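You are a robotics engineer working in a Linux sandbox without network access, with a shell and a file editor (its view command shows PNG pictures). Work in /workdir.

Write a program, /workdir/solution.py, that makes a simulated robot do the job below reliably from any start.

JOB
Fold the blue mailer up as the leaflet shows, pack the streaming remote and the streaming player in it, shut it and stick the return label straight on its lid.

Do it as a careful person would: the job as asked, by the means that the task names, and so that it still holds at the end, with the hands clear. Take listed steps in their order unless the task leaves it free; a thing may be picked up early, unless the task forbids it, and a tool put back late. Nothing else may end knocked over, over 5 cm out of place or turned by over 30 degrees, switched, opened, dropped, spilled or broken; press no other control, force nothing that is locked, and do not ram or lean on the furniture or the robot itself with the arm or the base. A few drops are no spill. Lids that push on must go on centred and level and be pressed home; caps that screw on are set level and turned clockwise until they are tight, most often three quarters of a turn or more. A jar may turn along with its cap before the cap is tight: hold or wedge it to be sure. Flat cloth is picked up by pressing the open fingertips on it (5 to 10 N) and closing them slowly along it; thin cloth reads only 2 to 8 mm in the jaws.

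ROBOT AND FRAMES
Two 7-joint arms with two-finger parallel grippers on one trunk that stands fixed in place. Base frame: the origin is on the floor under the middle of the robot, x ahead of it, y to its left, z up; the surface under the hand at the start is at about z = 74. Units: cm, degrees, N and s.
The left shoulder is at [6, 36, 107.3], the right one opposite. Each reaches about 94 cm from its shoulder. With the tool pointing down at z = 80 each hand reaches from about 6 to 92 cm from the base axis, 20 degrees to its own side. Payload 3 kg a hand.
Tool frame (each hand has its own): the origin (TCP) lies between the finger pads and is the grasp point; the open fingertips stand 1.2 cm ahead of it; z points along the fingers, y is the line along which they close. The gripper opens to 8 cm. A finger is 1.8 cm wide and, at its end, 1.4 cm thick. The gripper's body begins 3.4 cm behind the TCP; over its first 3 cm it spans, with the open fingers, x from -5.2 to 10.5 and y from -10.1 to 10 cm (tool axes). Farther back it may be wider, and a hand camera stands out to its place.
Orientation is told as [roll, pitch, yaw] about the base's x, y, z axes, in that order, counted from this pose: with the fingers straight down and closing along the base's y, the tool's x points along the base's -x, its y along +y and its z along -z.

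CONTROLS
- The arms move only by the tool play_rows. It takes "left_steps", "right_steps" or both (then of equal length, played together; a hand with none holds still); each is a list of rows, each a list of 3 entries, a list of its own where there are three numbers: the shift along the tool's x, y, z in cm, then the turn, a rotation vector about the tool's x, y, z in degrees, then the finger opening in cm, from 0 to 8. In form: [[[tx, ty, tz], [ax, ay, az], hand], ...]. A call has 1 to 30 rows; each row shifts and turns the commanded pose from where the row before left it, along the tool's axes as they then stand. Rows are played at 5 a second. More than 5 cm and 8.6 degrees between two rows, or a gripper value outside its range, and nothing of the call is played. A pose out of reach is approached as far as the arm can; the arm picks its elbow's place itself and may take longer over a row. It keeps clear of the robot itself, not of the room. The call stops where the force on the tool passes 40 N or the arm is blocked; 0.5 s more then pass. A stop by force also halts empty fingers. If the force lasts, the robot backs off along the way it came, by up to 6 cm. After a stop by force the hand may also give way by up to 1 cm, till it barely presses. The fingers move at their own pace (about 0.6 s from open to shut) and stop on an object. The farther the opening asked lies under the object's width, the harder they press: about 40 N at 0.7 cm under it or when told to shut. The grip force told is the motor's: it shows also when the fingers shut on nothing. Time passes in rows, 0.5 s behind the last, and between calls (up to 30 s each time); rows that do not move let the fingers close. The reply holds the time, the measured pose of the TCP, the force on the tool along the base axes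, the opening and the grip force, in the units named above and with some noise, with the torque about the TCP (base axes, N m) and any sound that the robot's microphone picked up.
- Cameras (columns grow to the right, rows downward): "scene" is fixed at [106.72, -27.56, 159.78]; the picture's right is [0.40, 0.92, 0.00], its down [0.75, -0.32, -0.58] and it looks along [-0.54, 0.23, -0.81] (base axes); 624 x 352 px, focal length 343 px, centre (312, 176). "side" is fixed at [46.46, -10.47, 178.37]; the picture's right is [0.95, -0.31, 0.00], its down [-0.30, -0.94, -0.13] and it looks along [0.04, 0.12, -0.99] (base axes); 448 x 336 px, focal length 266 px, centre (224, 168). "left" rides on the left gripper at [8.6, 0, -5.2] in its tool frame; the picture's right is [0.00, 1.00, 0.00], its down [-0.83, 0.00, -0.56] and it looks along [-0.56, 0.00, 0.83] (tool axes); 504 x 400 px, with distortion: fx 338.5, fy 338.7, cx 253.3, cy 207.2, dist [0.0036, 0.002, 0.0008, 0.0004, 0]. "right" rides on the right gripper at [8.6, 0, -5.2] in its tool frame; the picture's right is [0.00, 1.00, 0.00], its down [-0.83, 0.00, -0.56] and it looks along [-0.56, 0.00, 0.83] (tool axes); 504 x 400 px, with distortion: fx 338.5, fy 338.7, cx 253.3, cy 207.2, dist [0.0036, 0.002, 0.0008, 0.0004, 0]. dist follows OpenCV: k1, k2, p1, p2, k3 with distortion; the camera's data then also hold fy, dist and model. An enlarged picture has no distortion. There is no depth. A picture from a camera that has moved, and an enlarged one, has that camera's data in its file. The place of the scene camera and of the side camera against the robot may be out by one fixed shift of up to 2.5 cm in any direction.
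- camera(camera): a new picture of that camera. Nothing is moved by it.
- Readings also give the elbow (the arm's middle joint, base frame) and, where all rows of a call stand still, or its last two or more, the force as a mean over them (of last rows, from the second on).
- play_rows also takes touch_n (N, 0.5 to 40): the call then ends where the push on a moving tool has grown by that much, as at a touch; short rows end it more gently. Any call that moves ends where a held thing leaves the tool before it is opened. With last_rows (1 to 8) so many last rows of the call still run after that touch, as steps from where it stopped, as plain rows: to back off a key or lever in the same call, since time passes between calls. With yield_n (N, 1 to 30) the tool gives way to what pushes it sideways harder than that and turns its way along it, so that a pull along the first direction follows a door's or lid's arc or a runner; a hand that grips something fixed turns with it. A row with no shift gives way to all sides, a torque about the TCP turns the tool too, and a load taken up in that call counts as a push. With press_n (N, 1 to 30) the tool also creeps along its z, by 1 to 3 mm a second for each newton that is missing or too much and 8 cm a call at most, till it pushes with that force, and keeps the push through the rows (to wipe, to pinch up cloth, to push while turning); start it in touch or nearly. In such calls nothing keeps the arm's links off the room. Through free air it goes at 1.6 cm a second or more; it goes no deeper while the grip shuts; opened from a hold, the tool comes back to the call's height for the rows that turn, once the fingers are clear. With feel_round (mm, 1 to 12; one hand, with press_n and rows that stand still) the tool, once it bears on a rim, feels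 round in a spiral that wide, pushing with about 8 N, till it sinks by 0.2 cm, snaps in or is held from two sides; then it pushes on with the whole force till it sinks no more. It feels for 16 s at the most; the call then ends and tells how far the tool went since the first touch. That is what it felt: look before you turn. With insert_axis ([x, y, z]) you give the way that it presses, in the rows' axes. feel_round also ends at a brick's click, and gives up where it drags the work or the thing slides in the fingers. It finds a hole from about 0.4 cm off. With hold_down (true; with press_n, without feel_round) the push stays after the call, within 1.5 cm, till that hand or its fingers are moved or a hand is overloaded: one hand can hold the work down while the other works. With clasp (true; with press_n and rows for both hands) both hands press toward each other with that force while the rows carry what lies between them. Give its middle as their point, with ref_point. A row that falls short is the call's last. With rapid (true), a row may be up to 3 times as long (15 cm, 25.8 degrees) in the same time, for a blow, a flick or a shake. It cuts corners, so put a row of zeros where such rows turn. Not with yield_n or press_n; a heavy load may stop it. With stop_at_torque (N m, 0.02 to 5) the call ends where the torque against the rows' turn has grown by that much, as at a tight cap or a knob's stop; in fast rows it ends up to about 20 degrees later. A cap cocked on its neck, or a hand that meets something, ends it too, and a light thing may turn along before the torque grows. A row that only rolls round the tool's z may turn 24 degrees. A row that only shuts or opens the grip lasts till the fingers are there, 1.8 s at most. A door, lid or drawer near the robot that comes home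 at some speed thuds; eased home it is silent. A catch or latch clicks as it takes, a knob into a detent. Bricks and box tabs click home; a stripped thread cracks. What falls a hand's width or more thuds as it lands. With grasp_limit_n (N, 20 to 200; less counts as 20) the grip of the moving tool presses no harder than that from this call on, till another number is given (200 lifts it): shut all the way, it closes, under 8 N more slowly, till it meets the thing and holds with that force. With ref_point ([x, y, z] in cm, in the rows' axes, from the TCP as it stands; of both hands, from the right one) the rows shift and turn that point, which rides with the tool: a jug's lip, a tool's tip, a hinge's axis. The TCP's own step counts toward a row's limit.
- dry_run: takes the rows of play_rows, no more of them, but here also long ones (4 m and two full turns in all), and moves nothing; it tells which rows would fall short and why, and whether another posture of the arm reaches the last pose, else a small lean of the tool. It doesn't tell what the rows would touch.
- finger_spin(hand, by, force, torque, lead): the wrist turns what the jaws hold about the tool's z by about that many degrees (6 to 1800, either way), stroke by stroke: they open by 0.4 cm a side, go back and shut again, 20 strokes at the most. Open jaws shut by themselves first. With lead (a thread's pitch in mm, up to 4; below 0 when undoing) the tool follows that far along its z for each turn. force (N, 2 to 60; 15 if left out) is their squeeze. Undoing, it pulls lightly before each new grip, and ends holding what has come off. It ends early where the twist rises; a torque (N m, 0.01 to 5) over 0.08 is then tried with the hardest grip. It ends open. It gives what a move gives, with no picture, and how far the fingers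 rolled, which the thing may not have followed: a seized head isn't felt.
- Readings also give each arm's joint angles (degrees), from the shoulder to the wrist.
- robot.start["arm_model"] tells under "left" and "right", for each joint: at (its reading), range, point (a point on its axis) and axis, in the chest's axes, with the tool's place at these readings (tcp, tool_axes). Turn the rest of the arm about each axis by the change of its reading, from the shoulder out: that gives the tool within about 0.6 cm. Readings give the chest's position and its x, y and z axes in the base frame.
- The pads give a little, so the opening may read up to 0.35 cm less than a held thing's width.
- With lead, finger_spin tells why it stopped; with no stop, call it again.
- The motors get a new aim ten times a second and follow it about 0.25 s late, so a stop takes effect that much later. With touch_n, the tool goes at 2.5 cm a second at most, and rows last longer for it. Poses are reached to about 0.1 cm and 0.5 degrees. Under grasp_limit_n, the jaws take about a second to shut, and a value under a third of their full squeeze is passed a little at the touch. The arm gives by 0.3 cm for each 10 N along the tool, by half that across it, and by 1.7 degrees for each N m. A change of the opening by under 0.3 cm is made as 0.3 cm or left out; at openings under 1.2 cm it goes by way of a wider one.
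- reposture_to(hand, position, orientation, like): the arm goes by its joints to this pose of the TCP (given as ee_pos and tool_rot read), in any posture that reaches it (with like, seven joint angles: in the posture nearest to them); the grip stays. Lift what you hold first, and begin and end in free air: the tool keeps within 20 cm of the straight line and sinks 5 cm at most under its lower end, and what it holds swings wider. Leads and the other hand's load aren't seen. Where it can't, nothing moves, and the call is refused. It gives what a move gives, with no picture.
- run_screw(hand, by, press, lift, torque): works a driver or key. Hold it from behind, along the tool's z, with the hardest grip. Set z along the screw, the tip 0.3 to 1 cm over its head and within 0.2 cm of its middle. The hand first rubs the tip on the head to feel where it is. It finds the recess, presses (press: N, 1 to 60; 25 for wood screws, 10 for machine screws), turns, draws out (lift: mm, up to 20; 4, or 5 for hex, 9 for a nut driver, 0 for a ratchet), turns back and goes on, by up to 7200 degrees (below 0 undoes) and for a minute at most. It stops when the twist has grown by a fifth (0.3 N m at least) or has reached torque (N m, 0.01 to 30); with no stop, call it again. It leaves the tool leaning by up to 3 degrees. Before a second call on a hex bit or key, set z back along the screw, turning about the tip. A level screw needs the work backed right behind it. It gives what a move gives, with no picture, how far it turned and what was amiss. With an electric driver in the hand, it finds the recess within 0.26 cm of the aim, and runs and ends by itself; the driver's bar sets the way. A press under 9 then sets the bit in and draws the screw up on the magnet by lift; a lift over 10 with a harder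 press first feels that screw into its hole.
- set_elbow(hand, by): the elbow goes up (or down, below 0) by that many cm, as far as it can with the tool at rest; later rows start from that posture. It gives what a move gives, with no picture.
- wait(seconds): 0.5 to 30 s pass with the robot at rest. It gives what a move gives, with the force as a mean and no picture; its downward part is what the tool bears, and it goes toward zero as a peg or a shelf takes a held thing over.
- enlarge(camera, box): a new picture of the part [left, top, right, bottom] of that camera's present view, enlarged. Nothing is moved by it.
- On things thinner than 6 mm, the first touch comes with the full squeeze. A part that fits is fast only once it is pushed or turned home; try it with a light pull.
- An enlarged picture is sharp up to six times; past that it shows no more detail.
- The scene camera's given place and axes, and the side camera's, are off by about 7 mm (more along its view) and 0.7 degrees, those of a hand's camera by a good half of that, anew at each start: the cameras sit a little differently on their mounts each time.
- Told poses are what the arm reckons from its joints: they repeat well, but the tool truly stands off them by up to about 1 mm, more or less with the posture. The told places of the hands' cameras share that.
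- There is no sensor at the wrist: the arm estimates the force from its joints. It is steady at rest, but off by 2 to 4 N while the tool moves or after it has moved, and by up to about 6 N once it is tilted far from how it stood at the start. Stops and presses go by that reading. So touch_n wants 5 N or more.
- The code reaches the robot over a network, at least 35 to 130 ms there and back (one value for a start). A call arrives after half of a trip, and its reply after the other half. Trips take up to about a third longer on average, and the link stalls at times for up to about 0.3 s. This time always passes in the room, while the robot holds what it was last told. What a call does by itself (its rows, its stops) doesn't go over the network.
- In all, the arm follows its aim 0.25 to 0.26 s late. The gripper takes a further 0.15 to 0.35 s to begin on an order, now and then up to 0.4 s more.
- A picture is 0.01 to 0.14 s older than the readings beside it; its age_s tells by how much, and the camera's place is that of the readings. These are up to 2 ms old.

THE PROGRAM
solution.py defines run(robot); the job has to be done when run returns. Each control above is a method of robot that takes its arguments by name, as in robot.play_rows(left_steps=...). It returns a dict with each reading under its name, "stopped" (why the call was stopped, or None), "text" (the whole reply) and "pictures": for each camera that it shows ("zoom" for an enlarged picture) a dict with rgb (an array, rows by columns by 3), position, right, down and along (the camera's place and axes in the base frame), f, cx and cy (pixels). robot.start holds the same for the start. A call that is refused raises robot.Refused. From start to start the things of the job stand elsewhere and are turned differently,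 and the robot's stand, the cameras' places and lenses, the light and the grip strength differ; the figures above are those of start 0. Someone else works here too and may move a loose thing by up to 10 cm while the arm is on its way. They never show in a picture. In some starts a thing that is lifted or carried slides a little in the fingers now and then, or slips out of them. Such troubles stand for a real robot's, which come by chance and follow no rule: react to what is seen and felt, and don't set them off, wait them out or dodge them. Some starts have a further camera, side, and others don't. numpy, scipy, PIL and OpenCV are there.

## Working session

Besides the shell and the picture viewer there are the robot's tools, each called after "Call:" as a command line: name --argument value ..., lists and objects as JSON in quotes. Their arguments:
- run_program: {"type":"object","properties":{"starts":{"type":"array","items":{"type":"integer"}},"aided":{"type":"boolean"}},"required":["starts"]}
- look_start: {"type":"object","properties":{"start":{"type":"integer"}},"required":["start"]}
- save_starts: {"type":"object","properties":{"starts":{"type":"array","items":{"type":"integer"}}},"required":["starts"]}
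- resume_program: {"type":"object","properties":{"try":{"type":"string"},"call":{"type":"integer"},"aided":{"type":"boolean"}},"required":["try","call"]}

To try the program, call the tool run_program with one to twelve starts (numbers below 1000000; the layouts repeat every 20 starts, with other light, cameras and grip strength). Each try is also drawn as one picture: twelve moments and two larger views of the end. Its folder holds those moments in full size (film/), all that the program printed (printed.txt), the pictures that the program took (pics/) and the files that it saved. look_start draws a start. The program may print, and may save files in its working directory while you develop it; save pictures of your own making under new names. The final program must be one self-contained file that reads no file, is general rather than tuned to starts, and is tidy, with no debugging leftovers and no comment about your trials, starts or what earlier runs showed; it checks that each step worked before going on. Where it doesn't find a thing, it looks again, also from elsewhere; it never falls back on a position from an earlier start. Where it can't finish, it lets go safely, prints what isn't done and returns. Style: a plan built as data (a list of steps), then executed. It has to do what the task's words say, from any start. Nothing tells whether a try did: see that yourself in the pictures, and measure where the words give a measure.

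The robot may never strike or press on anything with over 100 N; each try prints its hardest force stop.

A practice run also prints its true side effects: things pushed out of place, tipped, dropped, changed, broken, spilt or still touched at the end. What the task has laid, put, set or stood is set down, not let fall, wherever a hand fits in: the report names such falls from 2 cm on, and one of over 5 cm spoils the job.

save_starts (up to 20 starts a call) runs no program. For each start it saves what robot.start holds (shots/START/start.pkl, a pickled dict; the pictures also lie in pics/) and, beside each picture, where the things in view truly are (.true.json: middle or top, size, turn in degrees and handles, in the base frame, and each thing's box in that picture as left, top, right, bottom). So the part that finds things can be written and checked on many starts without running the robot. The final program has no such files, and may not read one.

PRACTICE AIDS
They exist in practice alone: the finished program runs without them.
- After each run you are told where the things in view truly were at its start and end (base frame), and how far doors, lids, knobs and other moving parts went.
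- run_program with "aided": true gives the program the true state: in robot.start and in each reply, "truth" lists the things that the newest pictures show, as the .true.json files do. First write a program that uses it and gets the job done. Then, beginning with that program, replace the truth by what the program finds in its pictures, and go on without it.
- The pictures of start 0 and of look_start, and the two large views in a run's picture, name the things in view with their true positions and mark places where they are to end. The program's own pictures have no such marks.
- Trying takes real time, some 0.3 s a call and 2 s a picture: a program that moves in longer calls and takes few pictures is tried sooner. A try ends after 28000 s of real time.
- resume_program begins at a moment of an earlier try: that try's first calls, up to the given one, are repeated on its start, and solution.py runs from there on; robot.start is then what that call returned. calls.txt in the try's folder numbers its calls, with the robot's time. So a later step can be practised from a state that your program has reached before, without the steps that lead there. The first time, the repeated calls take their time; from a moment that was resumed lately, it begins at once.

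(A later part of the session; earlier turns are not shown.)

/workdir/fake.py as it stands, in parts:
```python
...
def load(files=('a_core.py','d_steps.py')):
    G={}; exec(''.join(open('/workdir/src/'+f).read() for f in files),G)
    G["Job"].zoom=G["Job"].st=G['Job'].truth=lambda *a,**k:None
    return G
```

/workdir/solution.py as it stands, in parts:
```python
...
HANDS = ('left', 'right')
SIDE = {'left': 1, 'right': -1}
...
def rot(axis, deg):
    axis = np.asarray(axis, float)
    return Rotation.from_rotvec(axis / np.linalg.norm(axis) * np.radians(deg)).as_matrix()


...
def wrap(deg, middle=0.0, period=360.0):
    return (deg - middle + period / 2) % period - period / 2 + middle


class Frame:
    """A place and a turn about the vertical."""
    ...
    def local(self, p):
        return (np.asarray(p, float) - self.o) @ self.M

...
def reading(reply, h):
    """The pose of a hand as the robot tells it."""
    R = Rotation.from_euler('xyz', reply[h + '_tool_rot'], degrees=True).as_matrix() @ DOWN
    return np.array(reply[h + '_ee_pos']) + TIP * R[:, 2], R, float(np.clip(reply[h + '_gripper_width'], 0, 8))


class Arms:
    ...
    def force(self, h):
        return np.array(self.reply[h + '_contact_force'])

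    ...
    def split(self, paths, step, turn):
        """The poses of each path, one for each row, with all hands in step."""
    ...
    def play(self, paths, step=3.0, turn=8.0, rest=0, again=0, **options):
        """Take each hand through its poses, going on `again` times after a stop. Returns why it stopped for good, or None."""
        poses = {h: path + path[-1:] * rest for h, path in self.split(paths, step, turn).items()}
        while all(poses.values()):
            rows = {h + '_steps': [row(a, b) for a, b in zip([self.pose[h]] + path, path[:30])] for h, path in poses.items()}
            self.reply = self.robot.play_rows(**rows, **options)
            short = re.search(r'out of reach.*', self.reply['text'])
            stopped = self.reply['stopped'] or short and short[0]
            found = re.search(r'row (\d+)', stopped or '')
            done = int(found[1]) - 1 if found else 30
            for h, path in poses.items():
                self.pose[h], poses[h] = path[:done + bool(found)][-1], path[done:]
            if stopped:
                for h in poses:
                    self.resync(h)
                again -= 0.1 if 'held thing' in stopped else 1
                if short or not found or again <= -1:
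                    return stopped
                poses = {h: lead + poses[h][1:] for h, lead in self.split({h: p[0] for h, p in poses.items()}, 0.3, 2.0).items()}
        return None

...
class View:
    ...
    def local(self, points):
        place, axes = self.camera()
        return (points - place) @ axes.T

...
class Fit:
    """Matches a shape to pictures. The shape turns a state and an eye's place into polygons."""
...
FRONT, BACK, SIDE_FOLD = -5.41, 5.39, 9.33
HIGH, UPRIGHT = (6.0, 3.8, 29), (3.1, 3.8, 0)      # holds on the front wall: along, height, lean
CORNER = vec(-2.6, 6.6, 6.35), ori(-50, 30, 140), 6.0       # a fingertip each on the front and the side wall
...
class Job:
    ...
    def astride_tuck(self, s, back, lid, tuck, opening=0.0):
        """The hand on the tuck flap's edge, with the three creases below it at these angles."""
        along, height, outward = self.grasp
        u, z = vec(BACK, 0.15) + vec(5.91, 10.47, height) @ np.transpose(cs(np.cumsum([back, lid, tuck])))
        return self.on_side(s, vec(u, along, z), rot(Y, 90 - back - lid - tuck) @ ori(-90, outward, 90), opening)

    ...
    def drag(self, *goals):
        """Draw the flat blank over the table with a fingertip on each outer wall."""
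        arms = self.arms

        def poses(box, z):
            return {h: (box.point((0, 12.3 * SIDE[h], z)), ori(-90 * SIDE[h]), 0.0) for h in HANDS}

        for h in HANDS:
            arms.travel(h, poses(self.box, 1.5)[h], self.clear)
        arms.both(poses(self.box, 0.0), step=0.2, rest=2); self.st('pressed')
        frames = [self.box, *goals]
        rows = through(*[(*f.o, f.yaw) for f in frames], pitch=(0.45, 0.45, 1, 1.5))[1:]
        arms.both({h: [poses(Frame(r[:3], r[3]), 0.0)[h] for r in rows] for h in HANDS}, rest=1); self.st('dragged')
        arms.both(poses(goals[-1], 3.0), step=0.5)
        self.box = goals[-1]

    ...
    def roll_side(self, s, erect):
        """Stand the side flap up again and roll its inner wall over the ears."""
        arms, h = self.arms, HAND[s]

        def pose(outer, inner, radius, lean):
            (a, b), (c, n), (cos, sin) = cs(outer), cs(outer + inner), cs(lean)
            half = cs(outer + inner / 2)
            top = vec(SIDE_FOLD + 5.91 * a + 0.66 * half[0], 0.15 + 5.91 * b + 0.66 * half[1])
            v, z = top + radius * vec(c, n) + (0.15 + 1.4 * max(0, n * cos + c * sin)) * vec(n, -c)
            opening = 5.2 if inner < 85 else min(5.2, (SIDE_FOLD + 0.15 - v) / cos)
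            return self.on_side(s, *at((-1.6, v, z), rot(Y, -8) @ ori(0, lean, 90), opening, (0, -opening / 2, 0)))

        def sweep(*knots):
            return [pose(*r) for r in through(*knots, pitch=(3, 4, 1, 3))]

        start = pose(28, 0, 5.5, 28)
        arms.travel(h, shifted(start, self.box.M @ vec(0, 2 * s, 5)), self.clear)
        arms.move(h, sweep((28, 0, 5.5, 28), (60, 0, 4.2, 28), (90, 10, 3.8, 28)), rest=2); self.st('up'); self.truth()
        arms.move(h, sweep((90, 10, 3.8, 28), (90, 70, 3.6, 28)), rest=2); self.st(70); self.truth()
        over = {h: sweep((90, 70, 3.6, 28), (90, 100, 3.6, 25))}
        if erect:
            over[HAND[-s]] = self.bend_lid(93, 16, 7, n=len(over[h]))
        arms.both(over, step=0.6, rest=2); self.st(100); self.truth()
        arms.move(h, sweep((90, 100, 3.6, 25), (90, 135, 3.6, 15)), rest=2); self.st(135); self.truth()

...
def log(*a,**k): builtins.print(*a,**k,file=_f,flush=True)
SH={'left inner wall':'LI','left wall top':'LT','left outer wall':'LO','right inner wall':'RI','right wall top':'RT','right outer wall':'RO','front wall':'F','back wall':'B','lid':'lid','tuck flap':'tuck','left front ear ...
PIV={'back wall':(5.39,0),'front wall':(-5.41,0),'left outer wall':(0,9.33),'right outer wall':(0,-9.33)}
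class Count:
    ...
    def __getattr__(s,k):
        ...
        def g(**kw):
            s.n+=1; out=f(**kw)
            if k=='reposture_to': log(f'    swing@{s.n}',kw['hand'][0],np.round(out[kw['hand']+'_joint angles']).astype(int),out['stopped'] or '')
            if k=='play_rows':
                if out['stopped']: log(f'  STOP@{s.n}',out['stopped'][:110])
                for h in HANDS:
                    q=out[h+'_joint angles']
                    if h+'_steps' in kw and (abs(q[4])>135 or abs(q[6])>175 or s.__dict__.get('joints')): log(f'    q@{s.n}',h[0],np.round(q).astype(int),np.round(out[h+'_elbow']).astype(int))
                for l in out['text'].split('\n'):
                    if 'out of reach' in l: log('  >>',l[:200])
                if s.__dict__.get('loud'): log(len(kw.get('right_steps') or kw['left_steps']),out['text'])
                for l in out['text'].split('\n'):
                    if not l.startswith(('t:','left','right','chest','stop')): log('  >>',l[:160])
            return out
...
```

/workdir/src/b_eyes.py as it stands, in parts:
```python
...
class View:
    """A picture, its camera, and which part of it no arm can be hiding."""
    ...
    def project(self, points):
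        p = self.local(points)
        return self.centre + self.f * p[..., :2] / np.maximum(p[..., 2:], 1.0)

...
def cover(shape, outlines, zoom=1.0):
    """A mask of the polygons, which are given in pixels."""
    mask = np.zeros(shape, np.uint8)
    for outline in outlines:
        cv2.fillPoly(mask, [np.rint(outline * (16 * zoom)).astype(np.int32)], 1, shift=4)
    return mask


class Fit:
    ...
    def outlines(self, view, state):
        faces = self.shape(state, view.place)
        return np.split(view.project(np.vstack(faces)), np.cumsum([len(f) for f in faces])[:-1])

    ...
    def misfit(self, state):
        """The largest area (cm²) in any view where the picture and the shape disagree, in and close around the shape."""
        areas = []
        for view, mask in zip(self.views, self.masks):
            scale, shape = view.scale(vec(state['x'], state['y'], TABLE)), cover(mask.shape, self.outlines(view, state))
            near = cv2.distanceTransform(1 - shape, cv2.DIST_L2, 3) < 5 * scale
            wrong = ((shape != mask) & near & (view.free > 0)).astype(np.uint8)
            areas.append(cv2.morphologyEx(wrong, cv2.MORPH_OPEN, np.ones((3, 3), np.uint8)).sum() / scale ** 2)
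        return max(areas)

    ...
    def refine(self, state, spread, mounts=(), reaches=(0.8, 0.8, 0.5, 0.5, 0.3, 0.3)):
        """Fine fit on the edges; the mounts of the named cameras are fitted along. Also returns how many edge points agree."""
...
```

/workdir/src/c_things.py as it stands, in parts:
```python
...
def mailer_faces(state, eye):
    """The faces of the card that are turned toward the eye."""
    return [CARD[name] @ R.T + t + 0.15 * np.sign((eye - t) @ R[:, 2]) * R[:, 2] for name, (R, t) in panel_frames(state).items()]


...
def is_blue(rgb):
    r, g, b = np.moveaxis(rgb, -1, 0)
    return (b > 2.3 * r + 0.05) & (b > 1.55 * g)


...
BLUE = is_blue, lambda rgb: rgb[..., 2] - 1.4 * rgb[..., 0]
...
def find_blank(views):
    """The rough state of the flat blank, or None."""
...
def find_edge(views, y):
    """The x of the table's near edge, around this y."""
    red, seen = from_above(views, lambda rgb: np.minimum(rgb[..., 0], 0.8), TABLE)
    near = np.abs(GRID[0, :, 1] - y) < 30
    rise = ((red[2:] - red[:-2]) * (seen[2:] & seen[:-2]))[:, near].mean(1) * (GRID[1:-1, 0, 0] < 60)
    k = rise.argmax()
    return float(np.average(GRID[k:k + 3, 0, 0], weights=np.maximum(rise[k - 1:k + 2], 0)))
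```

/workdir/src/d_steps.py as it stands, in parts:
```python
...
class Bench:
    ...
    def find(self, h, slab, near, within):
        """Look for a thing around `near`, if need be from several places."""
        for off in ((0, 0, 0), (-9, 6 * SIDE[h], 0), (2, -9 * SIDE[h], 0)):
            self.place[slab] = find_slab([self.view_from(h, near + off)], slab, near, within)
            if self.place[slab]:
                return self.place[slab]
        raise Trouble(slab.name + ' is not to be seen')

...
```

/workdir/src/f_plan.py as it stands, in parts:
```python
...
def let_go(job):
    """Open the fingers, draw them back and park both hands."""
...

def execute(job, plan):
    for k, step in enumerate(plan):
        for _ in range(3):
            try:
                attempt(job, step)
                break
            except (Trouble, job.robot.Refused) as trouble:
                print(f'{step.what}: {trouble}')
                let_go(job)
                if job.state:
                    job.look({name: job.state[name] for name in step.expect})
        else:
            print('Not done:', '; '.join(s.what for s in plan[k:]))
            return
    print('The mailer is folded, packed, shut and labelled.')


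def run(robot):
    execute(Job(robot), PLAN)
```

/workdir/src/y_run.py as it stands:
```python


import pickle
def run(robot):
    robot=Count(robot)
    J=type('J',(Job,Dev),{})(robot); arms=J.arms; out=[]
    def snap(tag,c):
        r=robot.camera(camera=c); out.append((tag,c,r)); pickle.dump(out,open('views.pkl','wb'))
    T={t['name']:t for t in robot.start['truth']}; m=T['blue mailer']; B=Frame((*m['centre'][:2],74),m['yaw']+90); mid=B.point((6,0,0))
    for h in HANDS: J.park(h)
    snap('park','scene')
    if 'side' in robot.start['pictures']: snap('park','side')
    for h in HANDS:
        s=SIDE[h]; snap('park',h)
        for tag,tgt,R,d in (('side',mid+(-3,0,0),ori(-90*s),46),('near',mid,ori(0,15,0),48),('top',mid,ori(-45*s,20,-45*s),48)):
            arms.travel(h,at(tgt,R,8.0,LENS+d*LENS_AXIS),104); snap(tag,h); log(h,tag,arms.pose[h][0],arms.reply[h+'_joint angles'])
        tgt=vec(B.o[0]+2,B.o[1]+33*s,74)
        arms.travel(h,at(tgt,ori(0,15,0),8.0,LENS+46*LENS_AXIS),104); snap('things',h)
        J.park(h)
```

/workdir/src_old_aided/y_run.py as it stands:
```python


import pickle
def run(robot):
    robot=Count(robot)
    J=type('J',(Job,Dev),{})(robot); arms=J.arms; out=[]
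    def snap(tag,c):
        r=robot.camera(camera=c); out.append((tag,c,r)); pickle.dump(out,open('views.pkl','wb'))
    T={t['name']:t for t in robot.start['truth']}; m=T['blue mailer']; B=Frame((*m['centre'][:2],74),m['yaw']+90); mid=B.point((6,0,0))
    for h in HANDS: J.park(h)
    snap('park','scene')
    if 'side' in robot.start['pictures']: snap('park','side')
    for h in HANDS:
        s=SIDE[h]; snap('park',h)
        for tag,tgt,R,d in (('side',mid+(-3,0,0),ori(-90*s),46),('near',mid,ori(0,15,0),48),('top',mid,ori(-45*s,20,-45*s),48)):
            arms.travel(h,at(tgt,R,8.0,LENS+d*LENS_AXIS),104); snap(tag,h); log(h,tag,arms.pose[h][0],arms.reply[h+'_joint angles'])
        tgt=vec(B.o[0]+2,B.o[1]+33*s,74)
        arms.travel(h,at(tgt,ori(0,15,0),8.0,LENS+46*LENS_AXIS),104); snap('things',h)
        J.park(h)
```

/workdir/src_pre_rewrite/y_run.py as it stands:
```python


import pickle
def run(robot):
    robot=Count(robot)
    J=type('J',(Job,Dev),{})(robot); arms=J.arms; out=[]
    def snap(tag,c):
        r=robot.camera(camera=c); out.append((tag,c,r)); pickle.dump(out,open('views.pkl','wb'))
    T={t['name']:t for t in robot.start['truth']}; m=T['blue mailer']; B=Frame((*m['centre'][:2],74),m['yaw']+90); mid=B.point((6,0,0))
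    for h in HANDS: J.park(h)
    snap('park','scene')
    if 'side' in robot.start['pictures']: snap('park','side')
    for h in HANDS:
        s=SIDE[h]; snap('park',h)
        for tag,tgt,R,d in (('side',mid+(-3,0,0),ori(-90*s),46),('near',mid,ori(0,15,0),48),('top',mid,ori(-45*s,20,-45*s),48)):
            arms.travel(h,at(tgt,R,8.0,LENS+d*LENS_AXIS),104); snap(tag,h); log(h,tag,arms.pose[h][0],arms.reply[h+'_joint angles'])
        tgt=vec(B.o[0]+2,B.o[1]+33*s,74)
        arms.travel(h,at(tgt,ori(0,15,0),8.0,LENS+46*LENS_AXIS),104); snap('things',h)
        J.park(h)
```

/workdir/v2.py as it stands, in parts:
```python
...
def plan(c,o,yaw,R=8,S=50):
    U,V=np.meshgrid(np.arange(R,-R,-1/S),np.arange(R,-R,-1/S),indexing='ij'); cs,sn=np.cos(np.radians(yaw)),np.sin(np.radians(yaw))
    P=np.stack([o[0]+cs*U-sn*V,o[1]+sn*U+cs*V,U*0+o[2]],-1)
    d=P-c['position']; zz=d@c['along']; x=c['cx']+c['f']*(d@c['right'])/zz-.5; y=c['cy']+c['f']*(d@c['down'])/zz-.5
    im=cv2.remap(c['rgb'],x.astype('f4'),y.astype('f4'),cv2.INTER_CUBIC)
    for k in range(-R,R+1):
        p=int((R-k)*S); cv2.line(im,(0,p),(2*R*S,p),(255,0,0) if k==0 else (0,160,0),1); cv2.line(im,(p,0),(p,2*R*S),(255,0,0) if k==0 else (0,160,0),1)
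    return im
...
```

```bash
cd /workdir && ls runs/076_start0/pics | tr '\n' ' '; df -h /workdir | tail -1; du -sh runs; cat runs/076_start0/printed.txt | head -20
cat > src/z_dev.py <<'EOF'


# ---------------------------------------------------------------- development only
import builtins, pickle, sys, time, base64, traceback
np.set_printoptions(precision=2,suppress=True,linewidth=170)
_f=open('log.txt','w')
def log(*a,**k): builtins.print(*a,**k,file=_f,flush=True)
def print(*a): log('PRINT',*a); builtins.print(*a)
SH={'front wall':'front','back wall':'back','lid':'lid','tuck flap':'tuck'}
for _n,_s in SIDE.items(): SH.update({_n+' '+a:(b,_s) for a,b in (('inner wall','inner'),('wall top','top'),('outer wall','outer'),('front ear','front ear'),('back ear','back ear'),('lid wing','wing'))})
def short(k): return k[0].upper() if k in('front','back') else k if isinstance(k,str) else 'LR'[k[1]<0]+''.join(w[0] for w in k[0].split()).upper()
PIV={'back wall':(5.39,0),'front wall':(-5.41,0),'left outer wall':(0,9.33),'right outer wall':(0,-9.33)}
def true_state(tr):
    A={t['name']:t for t in (tr['things'] if isinstance(tr,dict) else tr)}; s={SH[n[12:]]:t['now'] for n,t in A.items() if 'now' in t and n.startswith('blue')}
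    m=A.get('blue mailer')
    if m: s.update(x=m['centre'][0],y=m['centre'][1],yaw=m['yaw']+90,tilt=m['tilt'])
    a=[(0,0)]*bool(m)+[p for n,p in PIV.items() if 'blue mailer '+n in A]; b=([m['centre'][:2]] if m else [])+[A['blue mailer '+n]['pivot'][:2] for n in PIV if 'blue mailer '+n in A]
    if len(a)>2:
        a=np.array(a,float);b=np.array(b); a0=a-a.mean(0);b0=b-b.mean(0)
        th=np.degrees(np.arctan2((a0[:,0]*b0[:,1]-a0[:,1]*b0[:,0]).sum(),(a0*b0).sum())); s['x'],s['y']=b.mean(0)-rot(Z,th)[:2,:2]@a.mean(0); s['yaw']=th
    return s,A
def fmt(s,ref={}):
    return ('(%.2f %.2f %.1f) '%(s['x'],s['y'],s['yaw']) if 'x' in s else '')+('tilt%d '%s['tilt'] if s.get('tilt') else '')+' '.join('%s=%.0f'%(short(k),s[k]) for k in PANELS if k in s and abs(s[k]-ref.get(k,0))>3.5)
class Count:
    def __init__(s,r): s.r=r; s.n=0; s.start=r.start; s.Refused=r.Refused; s.loud=0; s.T={}; s.shots=[]
    def __getattr__(s,k):
        f=getattr(s.r,k)
        def g(**kw):
            out=f(**kw); s.n+=1
            if k=='camera':
                s.shots.append((s.n,kw['camera'],{a:b for a,b in out['pictures'][kw['camera']].items() if a!='rgb'},{a:b for a,b in s.job.arms.reply.items() if a not in('pictures','truth')},out.get('truth')))
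                if 'truth' in out: t,A=true_state(out['truth']); s.T.update(t); s.A=A
                return out
            fr=sys._getframe(1); w=[]
            while fr and len(w)<2:
                if fr.f_code.co_name not in('play','both','move','settle','grip','travel','rise','swing'): w.append(fr.f_code.co_name+':%d'%fr.f_lineno)
                fr=fr.f_back
            if out['stopped']: log(f'  STOP@{s.n}',w[0],out['stopped'][:110])
            for l in out['text'].split('\n'):
                if not l.startswith(('t:','left','right','chest','stop')) and (k=='play_rows' or 'sound' in l): log(f'  >>@{s.n}',w[0],l[:150])
            H=[h for h in HANDS if h+'_steps' in kw or kw.get('hand')==h]
            F=max(np.linalg.norm(out[h+'_contact_force']) for h in H)
            if s.job.state and (s.loud and min(reading(out,h)[0][2] for h in H)<100 or F>32):
                B=s.job.box; log(f'   [{w[0]} @{s.n}]',*[f"{h[0]}:{B.local(reading(out,h)[0]).round(1)} F{(np.array(out[h+'_contact_force'])@B.M).round().astype(int)} g{out[h+'_gripper_width']:.2f}" for h in H],
                    '|',fmt(true_state(out['truth'])[0],s.job.shape) if 'truth' in out else '')
            return out
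        return g
class Dev(Job):
    def look(s,changed=()):
        s.robot.T={}; t=time.process_time()
        try: Job.look(s,changed)
        finally:
            T=s.robot.T; e=s.state
            log(f'  look@{s.robot.n} m{"/".join("%.0f"%m for m in MIS)}',fmt(e,{**s.shape,**dict.fromkeys(dict(changed),999)}),*(['| err (%.2f %.2f %.1f)'%(e['x']-T['x'],e['y']-T['y'],e['yaw']-T['yaw'])] if 'x' in T else []),
                *['%s%+.0f'%(short(k),e[k]-T[k]) for k in PANELS if k in T and abs(e[k]-T[k])>3.5],'tilt%d'%T['tilt'] if T.get('tilt') else ''); MIS.clear()
MIS=[]; _mis=Fit.misfit
def misfit(s,st): MIS.append(_mis(s,st)); return MIS[-1]
Fit.misfit=misfit
_fs=find_slab
def find_slab(views,slab,near,within):
    p=_fs(views,slab,near,within); A=getattr(ROBOT,'A',{}); t=[t for n,t in A.items() if n.endswith(slab.name[4:])]
    log(f'  find@{ROBOT.n}',slab.name,p and (p.o.round(2).tolist(),round(p.yaw,1)),*(['true',t[0]['centre'],wrap(t[0]['yaw']+90,0,180),'tilt',t[0]['tilt']] if t else []))
    return p
_attempt=attempt; SNAP={}
def attempt(job,step):
    k=PLAN.index(step); R=job.robot; R.loud=k in LOUD
    SNAP.setdefault(k,dict(n=R.n,job={a:getattr(job,a) for a in('mount','shape','state','edge','clear')},place={s.name:p and (p.o,p.yaw) for s,p in job.place.items()},
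        reply={a:b for a,b in job.arms.reply.items() if a not in('pictures','truth')},pose=job.arms.pose))
    SNAP[k]=pickle.loads(pickle.dumps(SNAP[k])); pickle.dump(SNAP,open('snap.pkl','wb'))
    log(f'== {k} {step.what} @{R.n} t{job.arms.reply["t"]:.0f} real{time.time()-T0:.0f}')
    _attempt(job,step)
    if k==0: log('  edge %.2f'%job.edge,*[m.round(1) for m in job.mount.values()])
def run(robot):
    global ROBOT,T0
    T0=time.time(); first=0; ROBOT=R=Count(robot)
    if RESUME:
        first,S=pickle.loads(base64.b64decode(RESUME)); R.start=S['reply']; R.n=S['n']
    job=R.job=Dev(R)
    if RESUME:
        job.__dict__.update(S['job']); job.arms.pose=S['pose']; job.place={s:S['place'][s.name] and Frame(*S['place'][s.name]) for s in(REMOTE,PLAYER,LABEL) if s.name in S['place']}
    try: execute(job,PLAN[first:LAST+1])
    except Exception: log(traceback.format_exc()); raise
    finally: pickle.dump(R.shots,open('shots.pkl','wb')); log(f'END @{R.n} real{time.time()-T0:.0f}')
EOF
cat > mk <<'EOF'
#!/usr/bin/env python3
"mk [final] [last=N] [loud=a,b] [from=RUNDIR:STEP]"
import sys,glob,pickle,base64,py_compile
o=dict(a.split('=') for a in sys.argv[1:] if '=' in a)
s=''.join(open(f).read() for f in sorted(glob.glob('/workdir/src/[a-f]_*.py')))
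if 'final' not in sys.argv:
    res=None
    if 'from' in o:
        r,k=o['from'].split(':'); d,=glob.glob(f'/workdir/runs/{r}*'); S=pickle.load(open(d+'/snap.pkl','rb'))[int(k)]; res=base64.b64encode(pickle.dumps((int(k),S))).decode(); print('resume',d.split('/')[-1],'call',S['n'])
    s+=open('/workdir/src/z_dev.py').read()+f"RESUME={res!r}\nLAST={o.get('last',99)}\nLOUD=[{o.get('loud','')}]\n"
open('/workdir/solution.py','w').write(s); py_compile.compile('/workdir/solution.py',doraise=True)
EOF
rm -f src/y_run.py; ./mk loud=4,5
```

```text
000_left.json 000_left.png 000_right.json 000_right.png 000_scene.json 000_scene.png 000_side.json 000_side.png 006_scene.json 006_scene.png 007_side.json 007_side.png 008_left.json 008_left.png 010_left.json 010_left.png 013_left.json 013_left.png 015_left.json 015_left.png 018_left.json 018_left.png 021_right.json 021_right.png 024_right.json 024_right.png 026_right.json 026_right.png 029_right.json 029_right.png 031_right.json 031_right.png /dev/vda        252G  2.4G   79G   3% /
974M	runs
```

Call:
run_program --starts '[12]' --aided true

```text
start 12: the program crashed; ended at 32 s after 20 calls; force stops 0; side effects: none; picture: runs/077_start12/film.png
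truly, at the start (base frame, cm): blue mailer middle [55.3, -5.3, 74.1], turned -87.0 degrees; streaming remote middle [47.3, 25.4, 74.8], turned -68.0 degrees; blue mailer inside top [55.7, -5.3, 74.3], turned -87.0 degrees; streaming player middle [65.1, 24.0, 74.8], turned -109.0 degrees; return label middle [59.4, -44.0, 81.5], turned -78.0 degrees; blue mailer right inner wall middle [56.2, -24.1, 74.1], turned to 0.0 degrees (shut 90.0, open 0.0); blue mailer right wall top middle [56.1, -20.9, 74.1], turned to 0.0 degrees (shut 90.0, open 0.0); blue mailer right outer wall middle [55.9, -17.6, 74.1], turned to -0.0 degrees (shut 90.0, open 0.0); blue mailer right front ear middle [47.7, -17.1, 74.1], turned to -0.0 degrees (shut 90.0, open 0.0); blue mailer right back ear middle [64.1, -16.3, 74.1], turned to 0.0 degrees (shut 90.0, open 0.0); label feeder middle [63.4, -43.1, 77.7], turned -78.0 degrees; blue mailer front wall middle [47.0, -5.8, 74.1], turned to 0.0 degrees (shut 90.0, open 0.0); blue mailer right lid wing middle [72.4, -14.8, 74.1], turned to 0.0 degrees (shut 90.0, open 0.0); blue mailer left inner wall middle [54.3, 13.5, 74.1], turned to 0.0 degrees (shut 90.0, open 0.0); blue mailer back wall middle [63.6, -4.9, 74.1], turned to -0.0 degrees (shut 90.0, open 0.0); blue mailer left wall top middle [54.5, 10.2, 74.1], turned to 0.0 degrees (shut 90.0, open 0.0)
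truly, at the end (base frame, cm): blue mailer middle [55.3, -5.3, 74.1], turned -87.0 degrees; streaming remote middle [47.3, 25.4, 74.8], turned -68.0 degrees; blue mailer inside top [55.7, -5.3, 74.3], turned -87.0 degrees; streaming player middle [65.1, 24.0, 74.8], turned -109.0 degrees; return label middle [59.4, -44.0, 81.5], turned -78.0 degrees; label feeder middle [63.4, -43.1, 77.7], turned -78.0 degrees; bottom letter boxes door middle [69.7, -70.6, 107.0], turned to 0.0 degrees (shut 0.0, open 105.0); blue mailer right inner wall middle [56.2, -24.1, 74.1], turned to 0.0 degrees (shut 90.0, open 0.0); blue mailer right wall top middle [56.1, -20.9, 74.1], turned to 0.0 degrees (shut 90.0, open 0.0); blue mailer right front ear middle [47.7, -17.1, 74.1], turned to -0.0 degrees (shut 90.0, open 0.0); blue mailer right outer wall middle [55.9, -17.6, 74.1], turned to -0.0 degrees (shut 90.0, open 0.0); blue mailer left inner wall middle [54.3, 13.5, 74.1], turned to 0.0 degrees (shut 90.0, open 0.0); teal t-shirt middle [78.0, 43.3, 78.1], its own corners (two of the hem, then the upper outer ends) [[84.4, 43.3, 74.6], [78.3, 43.1, 74.6], [74.5, 52.7, 74.6], [83.0, 35.2, 74.6]], the middle of its top edge [70.4, 46.2, 75.1], 18% lying open
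truly, parts that move: blue mailer right inner wall turns from 90 (shut) to 0 (open) degrees: 0 at the start, 0 to 0 on the way, 0 at the end; blue mailer right wall top turns from 90 (shut) to 0 (open) degrees: 0 at the start, 0 to 0 on the way, 0 at the end; blue mailer right outer wall turns from 90 (shut) to 0 (open) degrees: -0 at the start, -0 to -0 on the way, -0 at the end; blue mailer right front ear turns from 90 (shut) to 0 (open) degrees: -0 at the start, -0 to -0 on the way, -0 at the end; blue mailer right back ear turns from 90 (shut) to 0 (open) degrees: 0 at the start, 0 to 0 on the way, 0 at the end; blue mailer front wall turns from 90 (shut) to 0 (open) degrees: 0 at the start, 0 to 0 on the way, 0 at the end; blue mailer right lid wing turns from 90 (shut) to 0 (open) degrees: 0 at the start, 0 to 0 on the way, 0 at the end; blue mailer left inner wall turns from 90 (shut) to 0 (open) degrees: 0 at the start, 0 to 0 on the way, 0 at the end
find the mailer, the table edge and the label: the pictures of the mailer do not agree
Traceback (most recent call last):
  File "solution.py", line 1255, in execute
    attempt(job, step)
    ~~~~~~~^^^^^^^^^^^
  File "solution.py", line 1340, in attempt
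    _attempt(job,step)
    ~~~~~~~~^^^^^^^^^^
  File "solution.py", line 1242, in attempt
    step.act(job, *step.args)
    ~~~~~~~~^^^^^^^^^^^^^^^^^
  File "solution.py", line 649, in survey
    raise Trouble('the pictures of the mailer do not agree')
<run_path>.Trouble: the pictures of the mailer do not agree

During handling of the above exception, another exception occurred:

Traceback (most recent call last):
  File "solution.py", line 1350, in run
    try: execute(job,PLAN[first:LAST+1])
         ~~~~~~~^^^^^^^^^^^^^^^^^^^^^^^^
  File "solution.py", line 1261, in execute
    job.look({name: job.state[name] for name in step.expect})
    ~~~~~~~~^^^^^^^^^^^^^^^^^^^^^^^^^^^^^^^^^^^^^^^^^^^^^^^^^
  File "solution.py", line 1320, in look
    try: Job.look(s,changed)
         ~~~~~~~~^^^^^^^^^^^
  File "solution.py", line 623, in look
    raise Trouble('the mailer is not to be made out')
<run_path>.Trouble: the mailer is not to be made out
```

```bash
cd /workdir && cat > w.py <<'EOF'
"offline: views of a run"
import pickle,sys,time,glob,numpy as np,cv2
G={}; exec(''.join(open(f).read() for f in sorted(glob.glob('/workdir/src/[a-f]_*.py'))),G)
_z=open('/workdir/src/z_dev.py').read(); exec(_z[_z.index("SH={"):_z.index("class Count")],G); globals().update(G)
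np.set_printoptions(precision=2,suppress=True,linewidth=170)
class Run:
    def __init__(s,r):
        s.d,=glob.glob(f'/workdir/runs/{r}*'); s.shots=pickle.load(open(s.d+'/shots.pkl','rb')); s.snap=pickle.load(open(s.d+'/snap.pkl','rb'))
        s.mount=s.snap[max(s.snap)]['job']['mount']; s.ns=[a[0] for a in s.shots]
    def view(s,n):
        n,c,p,reply,tr=s.shots[s.ns.index(n)]; f=glob.glob(f'{s.d}/pics/{n:03d}_{c}.png')
        v=View(c,{**p,'rgb':cv2.imread(f[0])[...,::-1]},reply,s.mount); v.truth=tr; v.n=n; v.reply=reply; return v
    def before(s,n,k=2): return [s.view(m) for m in s.ns if m<=n][-k:] if k>9 else [s.view(m) for m in [m for m in s.ns if m<=n][-k:]]
def draw(v,faces=(),col=(255,255,0),k=1,mask=None,crop=None):
    im=np.clip(v.rgb*(205,175,130)*(.6+.4*v.free[...,None]),0,255).astype('u1')
    if mask is not None: im[mask]=(255,0,0)
    im=cv2.resize(im,None,fx=k,fy=k,interpolation=cv2.INTER_CUBIC)
    for f in faces: cv2.polylines(im,[np.rint(((v.project(f)+.5)*k-.5)*16).astype('i4')],True,col,1,cv2.LINE_AA,4)
    if crop:
        c=(v.project(np.vstack(faces)).mean(0)*k).astype(int); im=im[max(0,c[1]-crop[1]):c[1]+crop[1],max(0,c[0]-crop[0]):c[0]+crop[0]]
    return im
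def sheet(ims,cols,f='/workdir/v/a.png'):
    H=max(i.shape[0] for i in ims);W=max(i.shape[1] for i in ims); S=np.zeros((H*-(-len(ims)//cols),W*cols,3),'u1')
    for k,i in enumerate(ims): S[k//cols*H:k//cols*H+i.shape[0],k%cols*W:k%cols*W+i.shape[1]]=i
    cv2.imwrite(f,S[...,::-1])
def wrong(v,s): return (cover(v.free.shape,Fit(mailer_faces,[v],*BLUE).outlines(v,s))!=is_blue(v.rgb))&(v.free>0)
EOF
cat runs/077*/log.txt | head -8; python3 - <<'EOF'
import sys; sys.path.insert(0,'/workdir')
from w import *
R=Run('077'); V=[R.view(n) for n in R.ns[:6]]; print(R.ns)
s=find_blank(V); fit=Fit(mailer_faces,V,*BLUE); s,n=fit.refine(s,{'x':5,'y':5,'yaw':10},HANDS,(3,2,1.5,1,.6,.4,.3,.3)); print(fmt(s),n,R.mount)
print([round(Fit(mailer_faces,[v],*BLUE).misfit(s)) for v in V])
sheet([draw(v,mailer_faces(s,v.place),mask=wrong(v,s)) for v in V],3)
EOF
```

```text
== 0 find the mailer, the table edge and the label @0 t0 real0
PRINT find the mailer, the table edge and the label: the pictures of the mailer do not agree
  look@20 m44/40/39 (55.33 -5.33 2.9)  | err (0.03 -0.03 -0.1) 
Traceback (most recent call last):
  File "solution.py", line 1255, in execute
    attempt(job, step)
    ~~~~~~~^^^^^^^^^^^
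  File "solution.py", line 1340, in attemptTraceback (most recent call last):
  File "<stdin>", line 3, in <module>
  File "/workdir/w.py", line 12, in view
    v=View(c,{**p,'rgb':cv2.imread(f[0])[...,::-1]},reply,s.mount); v.truth=tr; v.n=n; v.reply=reply; return v
                                   ~^^^
IndexError: list index out of range
```

View /workdir/v/a.png

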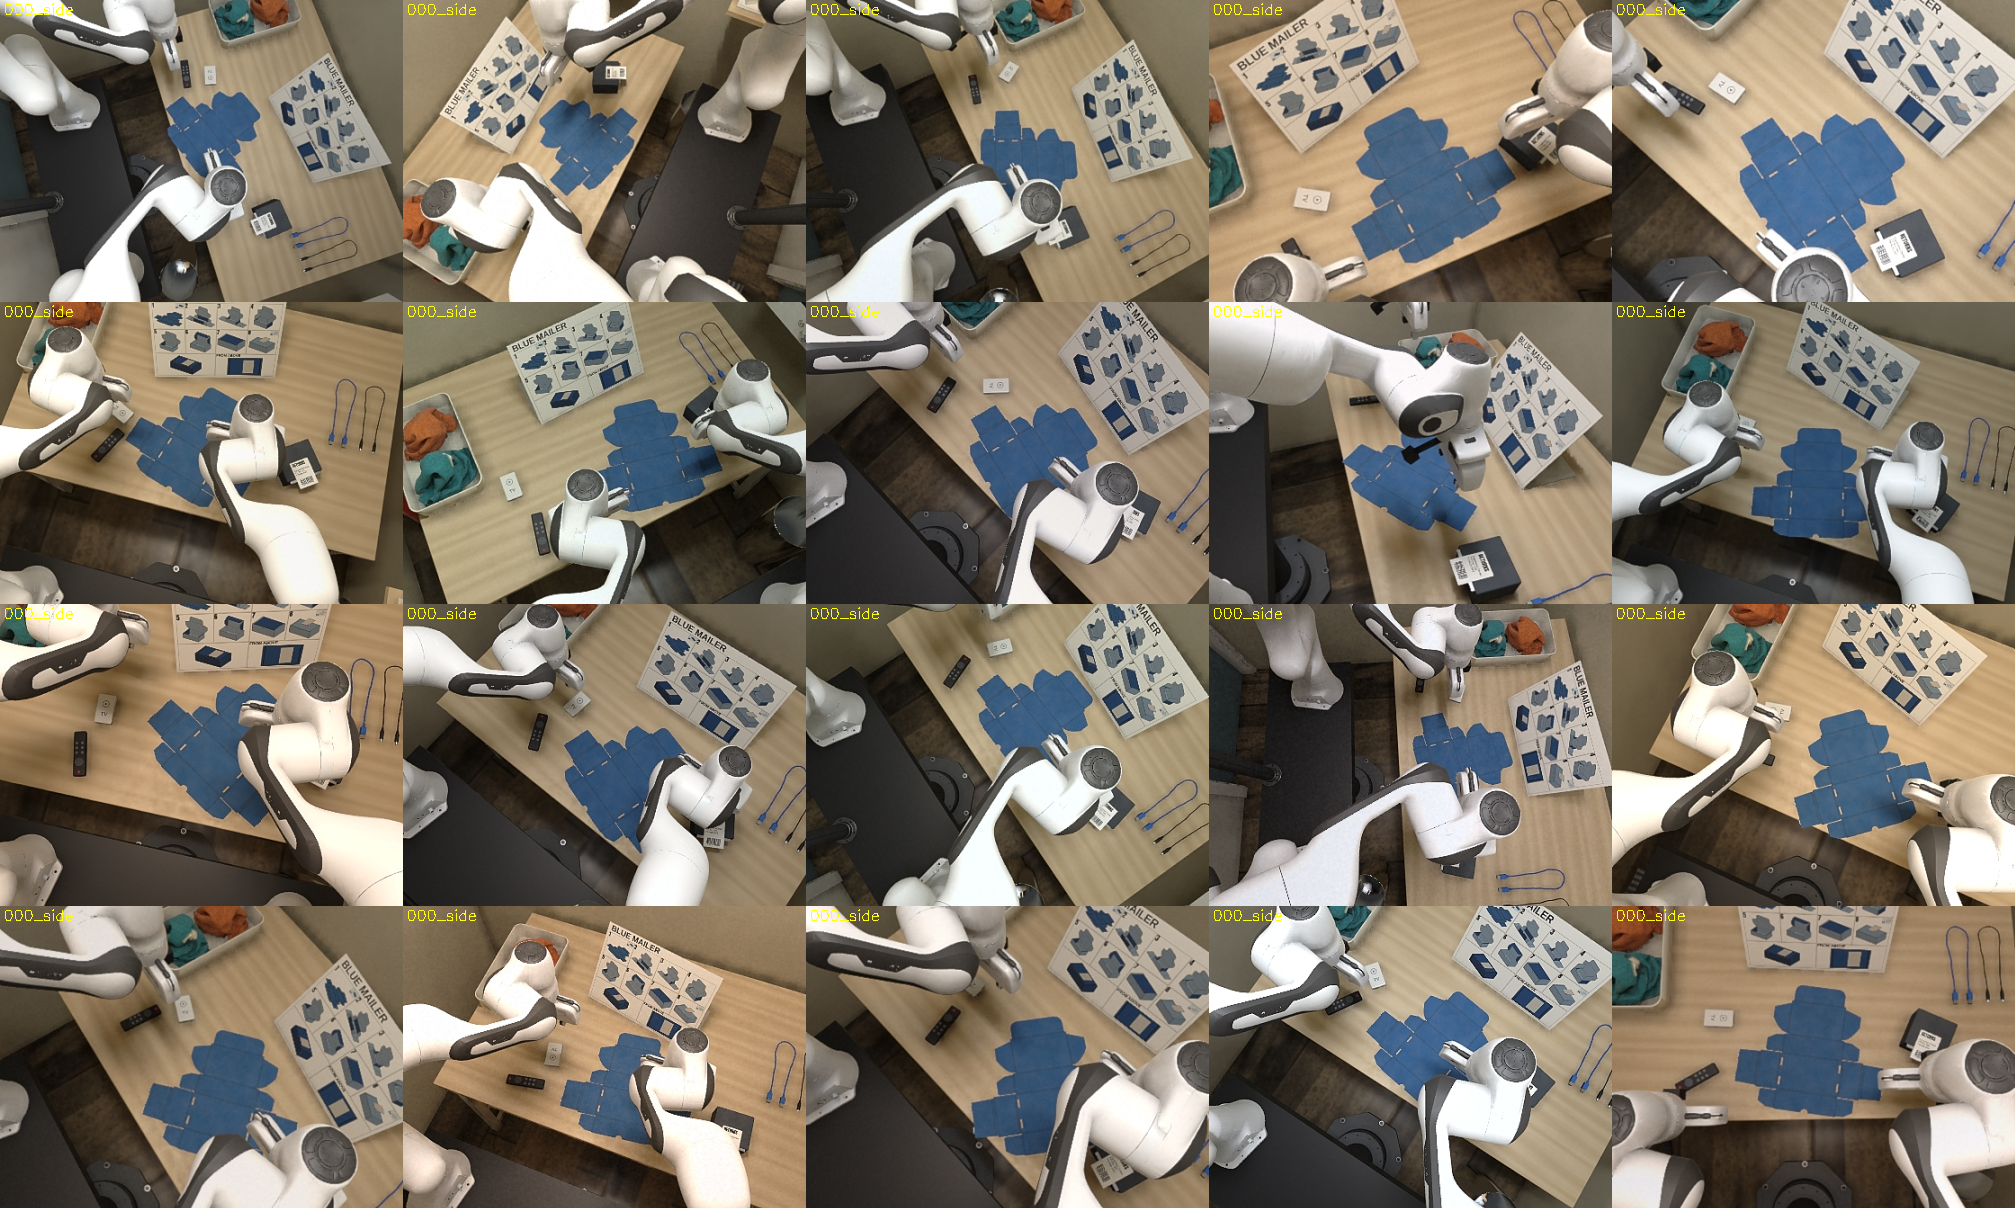

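```bash
cd /workdir && rm v/a.png; ls runs/077*/pics | tr '\n' ' '; sed -i 's/pics\/{n:03d}_{c}.png/pics\/{n+1:03d}_{c}.png/' w.py; python3 - <<'EOF'
import sys; sys.path.insert(0,'/workdir')
from w import *
R=Run('077'); print(R.ns); V=[R.view(n) for n in R.ns[:6]]
s=find_blank(V); fit=Fit(mailer_faces,V,*BLUE); s,n=fit.refine(s,{'x':5,'y':5,'yaw':10},HANDS,(3,2,1.5,1,.6,.4,.3,.3)); print(fmt(s),n,R.mount)
print([round(Fit(mailer_faces,[v],*BLUE).misfit(s)) for v in V])
sheet([draw(v,mailer_faces(s,v.place),mask=wrong(v,s)) for v in V],3)
EOF
```

```text
000_left.json 000_left.png 000_right.json 000_right.png 000_scene.json 000_scene.png 000_side.json 000_side.png 006_left.json 006_left.png 007_right.json 007_right.png 010_left.json 010_left.png 012_left.json 012_left.png 017_right.json 017_right.png 020_right.json 020_right.png 023_left.json 023_left.png 025_right.json 025_right.png [5, 6, 8, 10, 14, 16, 19, 20]Traceback (most recent call last):
  File "<stdin>", line 3, in <module>
  File "/workdir/w.py", line 12, in view
    v=View(c,{**p,'rgb':cv2.imread(f[0])[...,::-1]},reply,s.mount); v.truth=tr; v.n=n; v.reply=reply; return v
                                   ~^^^
IndexError: list index out of range
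```

```bash
cd /workdir && python3 - <<'EOF'
s=open('w.py').read()
s=s.replace("f=glob.glob(f'{s.d}/pics/{n+1:03d}_{c}.png')","f=[s.files[s.ns.index(n)]]; assert c in f[0]")
s=s.replace("s.ns=[a[0] for a in s.shots]","s.ns=[a[0] for a in s.shots]\n        s.files=sorted(glob.glob(s.d+'/pics/*.png'),key=lambda f:int(f.split('/')[-1].split('_')[0]))[-len(s.ns):]")
open('w.py','w').write(s)
EOF
python3 - <<'EOF'
import sys; sys.path.insert(0,'/workdir')
from w import *
R=Run('077'); print(R.ns); V=[R.view(n) for n in R.ns[:6]]
s=find_blank(V); fit=Fit(mailer_faces,V,*BLUE); s,n=fit.refine(s,{'x':5,'y':5,'yaw':10},HANDS,(3,2,1.5,1,.6,.4,.3,.3)); print(fmt(s),n,R.mount)
print([round(Fit(mailer_faces,[v],*BLUE).misfit(s)) for v in V])
sheet([draw(v,mailer_faces(s,v.place),mask=wrong(v,s)) for v in V],3)
EOF
```

```text
[5, 6, 8, 10, 14, 16, 19, 20]
(55.33 -5.33 2.9)  1466 {'left': array([ 0.11, -0.06,  0.51, -0.09, -0.33, -0.05]), 'right': array([-0.21, -0.06, -0.3 , -0.12,  0.21, -0.02])}
[44, 30, 33, 20, 33, 20]
```

View /workdir/v/a.png

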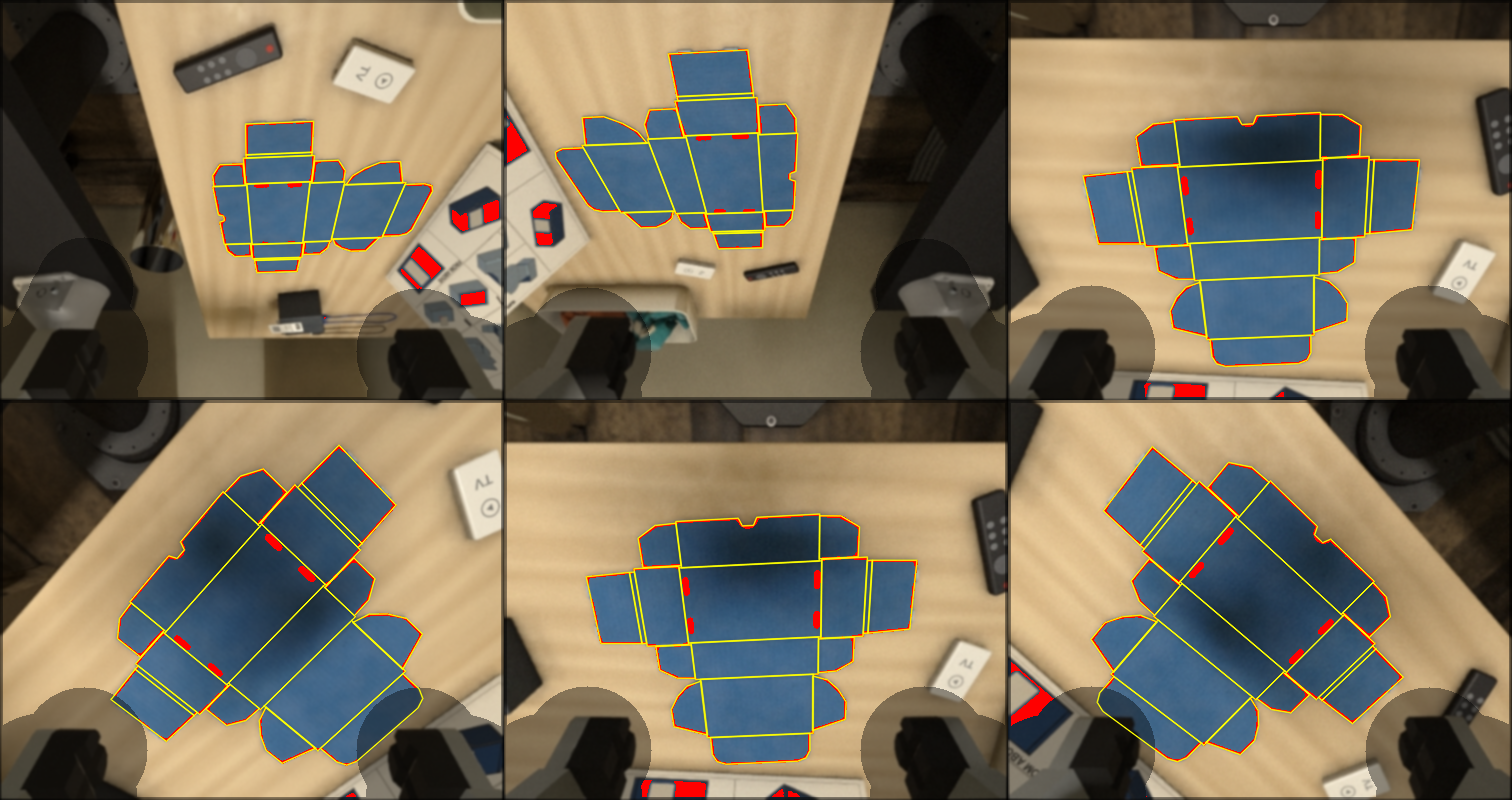

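```bash
cd /workdir && python3 - <<'EOF'
b=open('src/b_eyes.py').read()
b=b.replace("< 5 * scale","< 3 * scale").replace("cv2.MORPH_OPEN, np.ones((3, 3), np.uint8)","cv2.MORPH_OPEN, np.ones((int(0.9 * scale),) * 2, np.uint8)")
open('src/b_eyes.py','w').write(b)
c=open('src/c_things.py').read()
c=c.replace("return (b > 2.3 * r + 0.05) & (b > 1.55 * g)","return cv2.dilate(((b > 2.3 * r + 0.05) & (b > 1.55 * g)).astype(np.uint8), np.ones((3, 3), np.uint8)) > 0")
open('src/c_things.py','w').write(c)
p=open('src/f_plan.py').read()
old=p[p.index("def execute"):p.index("def run")]
new='''def execute(job, plan):
    for k, step in enumerate(plan):
        for again in (False, True, True):
            try:
                if again and job.state:
                    job.look({name: job.state[name] for name in step.expect})
                attempt(job, step)
                break
            except (Trouble, job.robot.Refused) as trouble:
                print(f'{step.what}: {trouble}')
                let_go(job)
        else:
            print('Not done:', '; '.join(s.what for s in plan[k:]))
            return
    print('The mailer is folded, packed, shut and labelled.')


'''
open('src/f_plan.py','w').write(p.replace(old,new))
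EOF
python3 - <<'EOF'
import sys; sys.path.insert(0,'/workdir')
from w import *
R=Run('077'); V=[R.view(n) for n in R.ns[:6]]
s=find_blank(V); fit=Fit(mailer_faces,V,*BLUE); s,n=fit.refine(s,{'x':5,'y':5,'yaw':10},HANDS,(3,2,1.5,1,.6,.4,.3,.3)); print(fmt(s),n)
print([round(Fit(mailer_faces,[v],*BLUE).misfit(s)) for v in V],[round(Fit(mailer_faces,[v],*BLUE).misfit({**s,'x':s['x']+1.5})) for v in V], find_edge(V[2:],s['y']))
EOF
./mk loud=4,5
```

```text
(55.33 -5.33 2.9)  1466
[0, 0, 0, 0, 0, 0] [103, 113, 131, 120, 124, 120] 35.49446989784067
```

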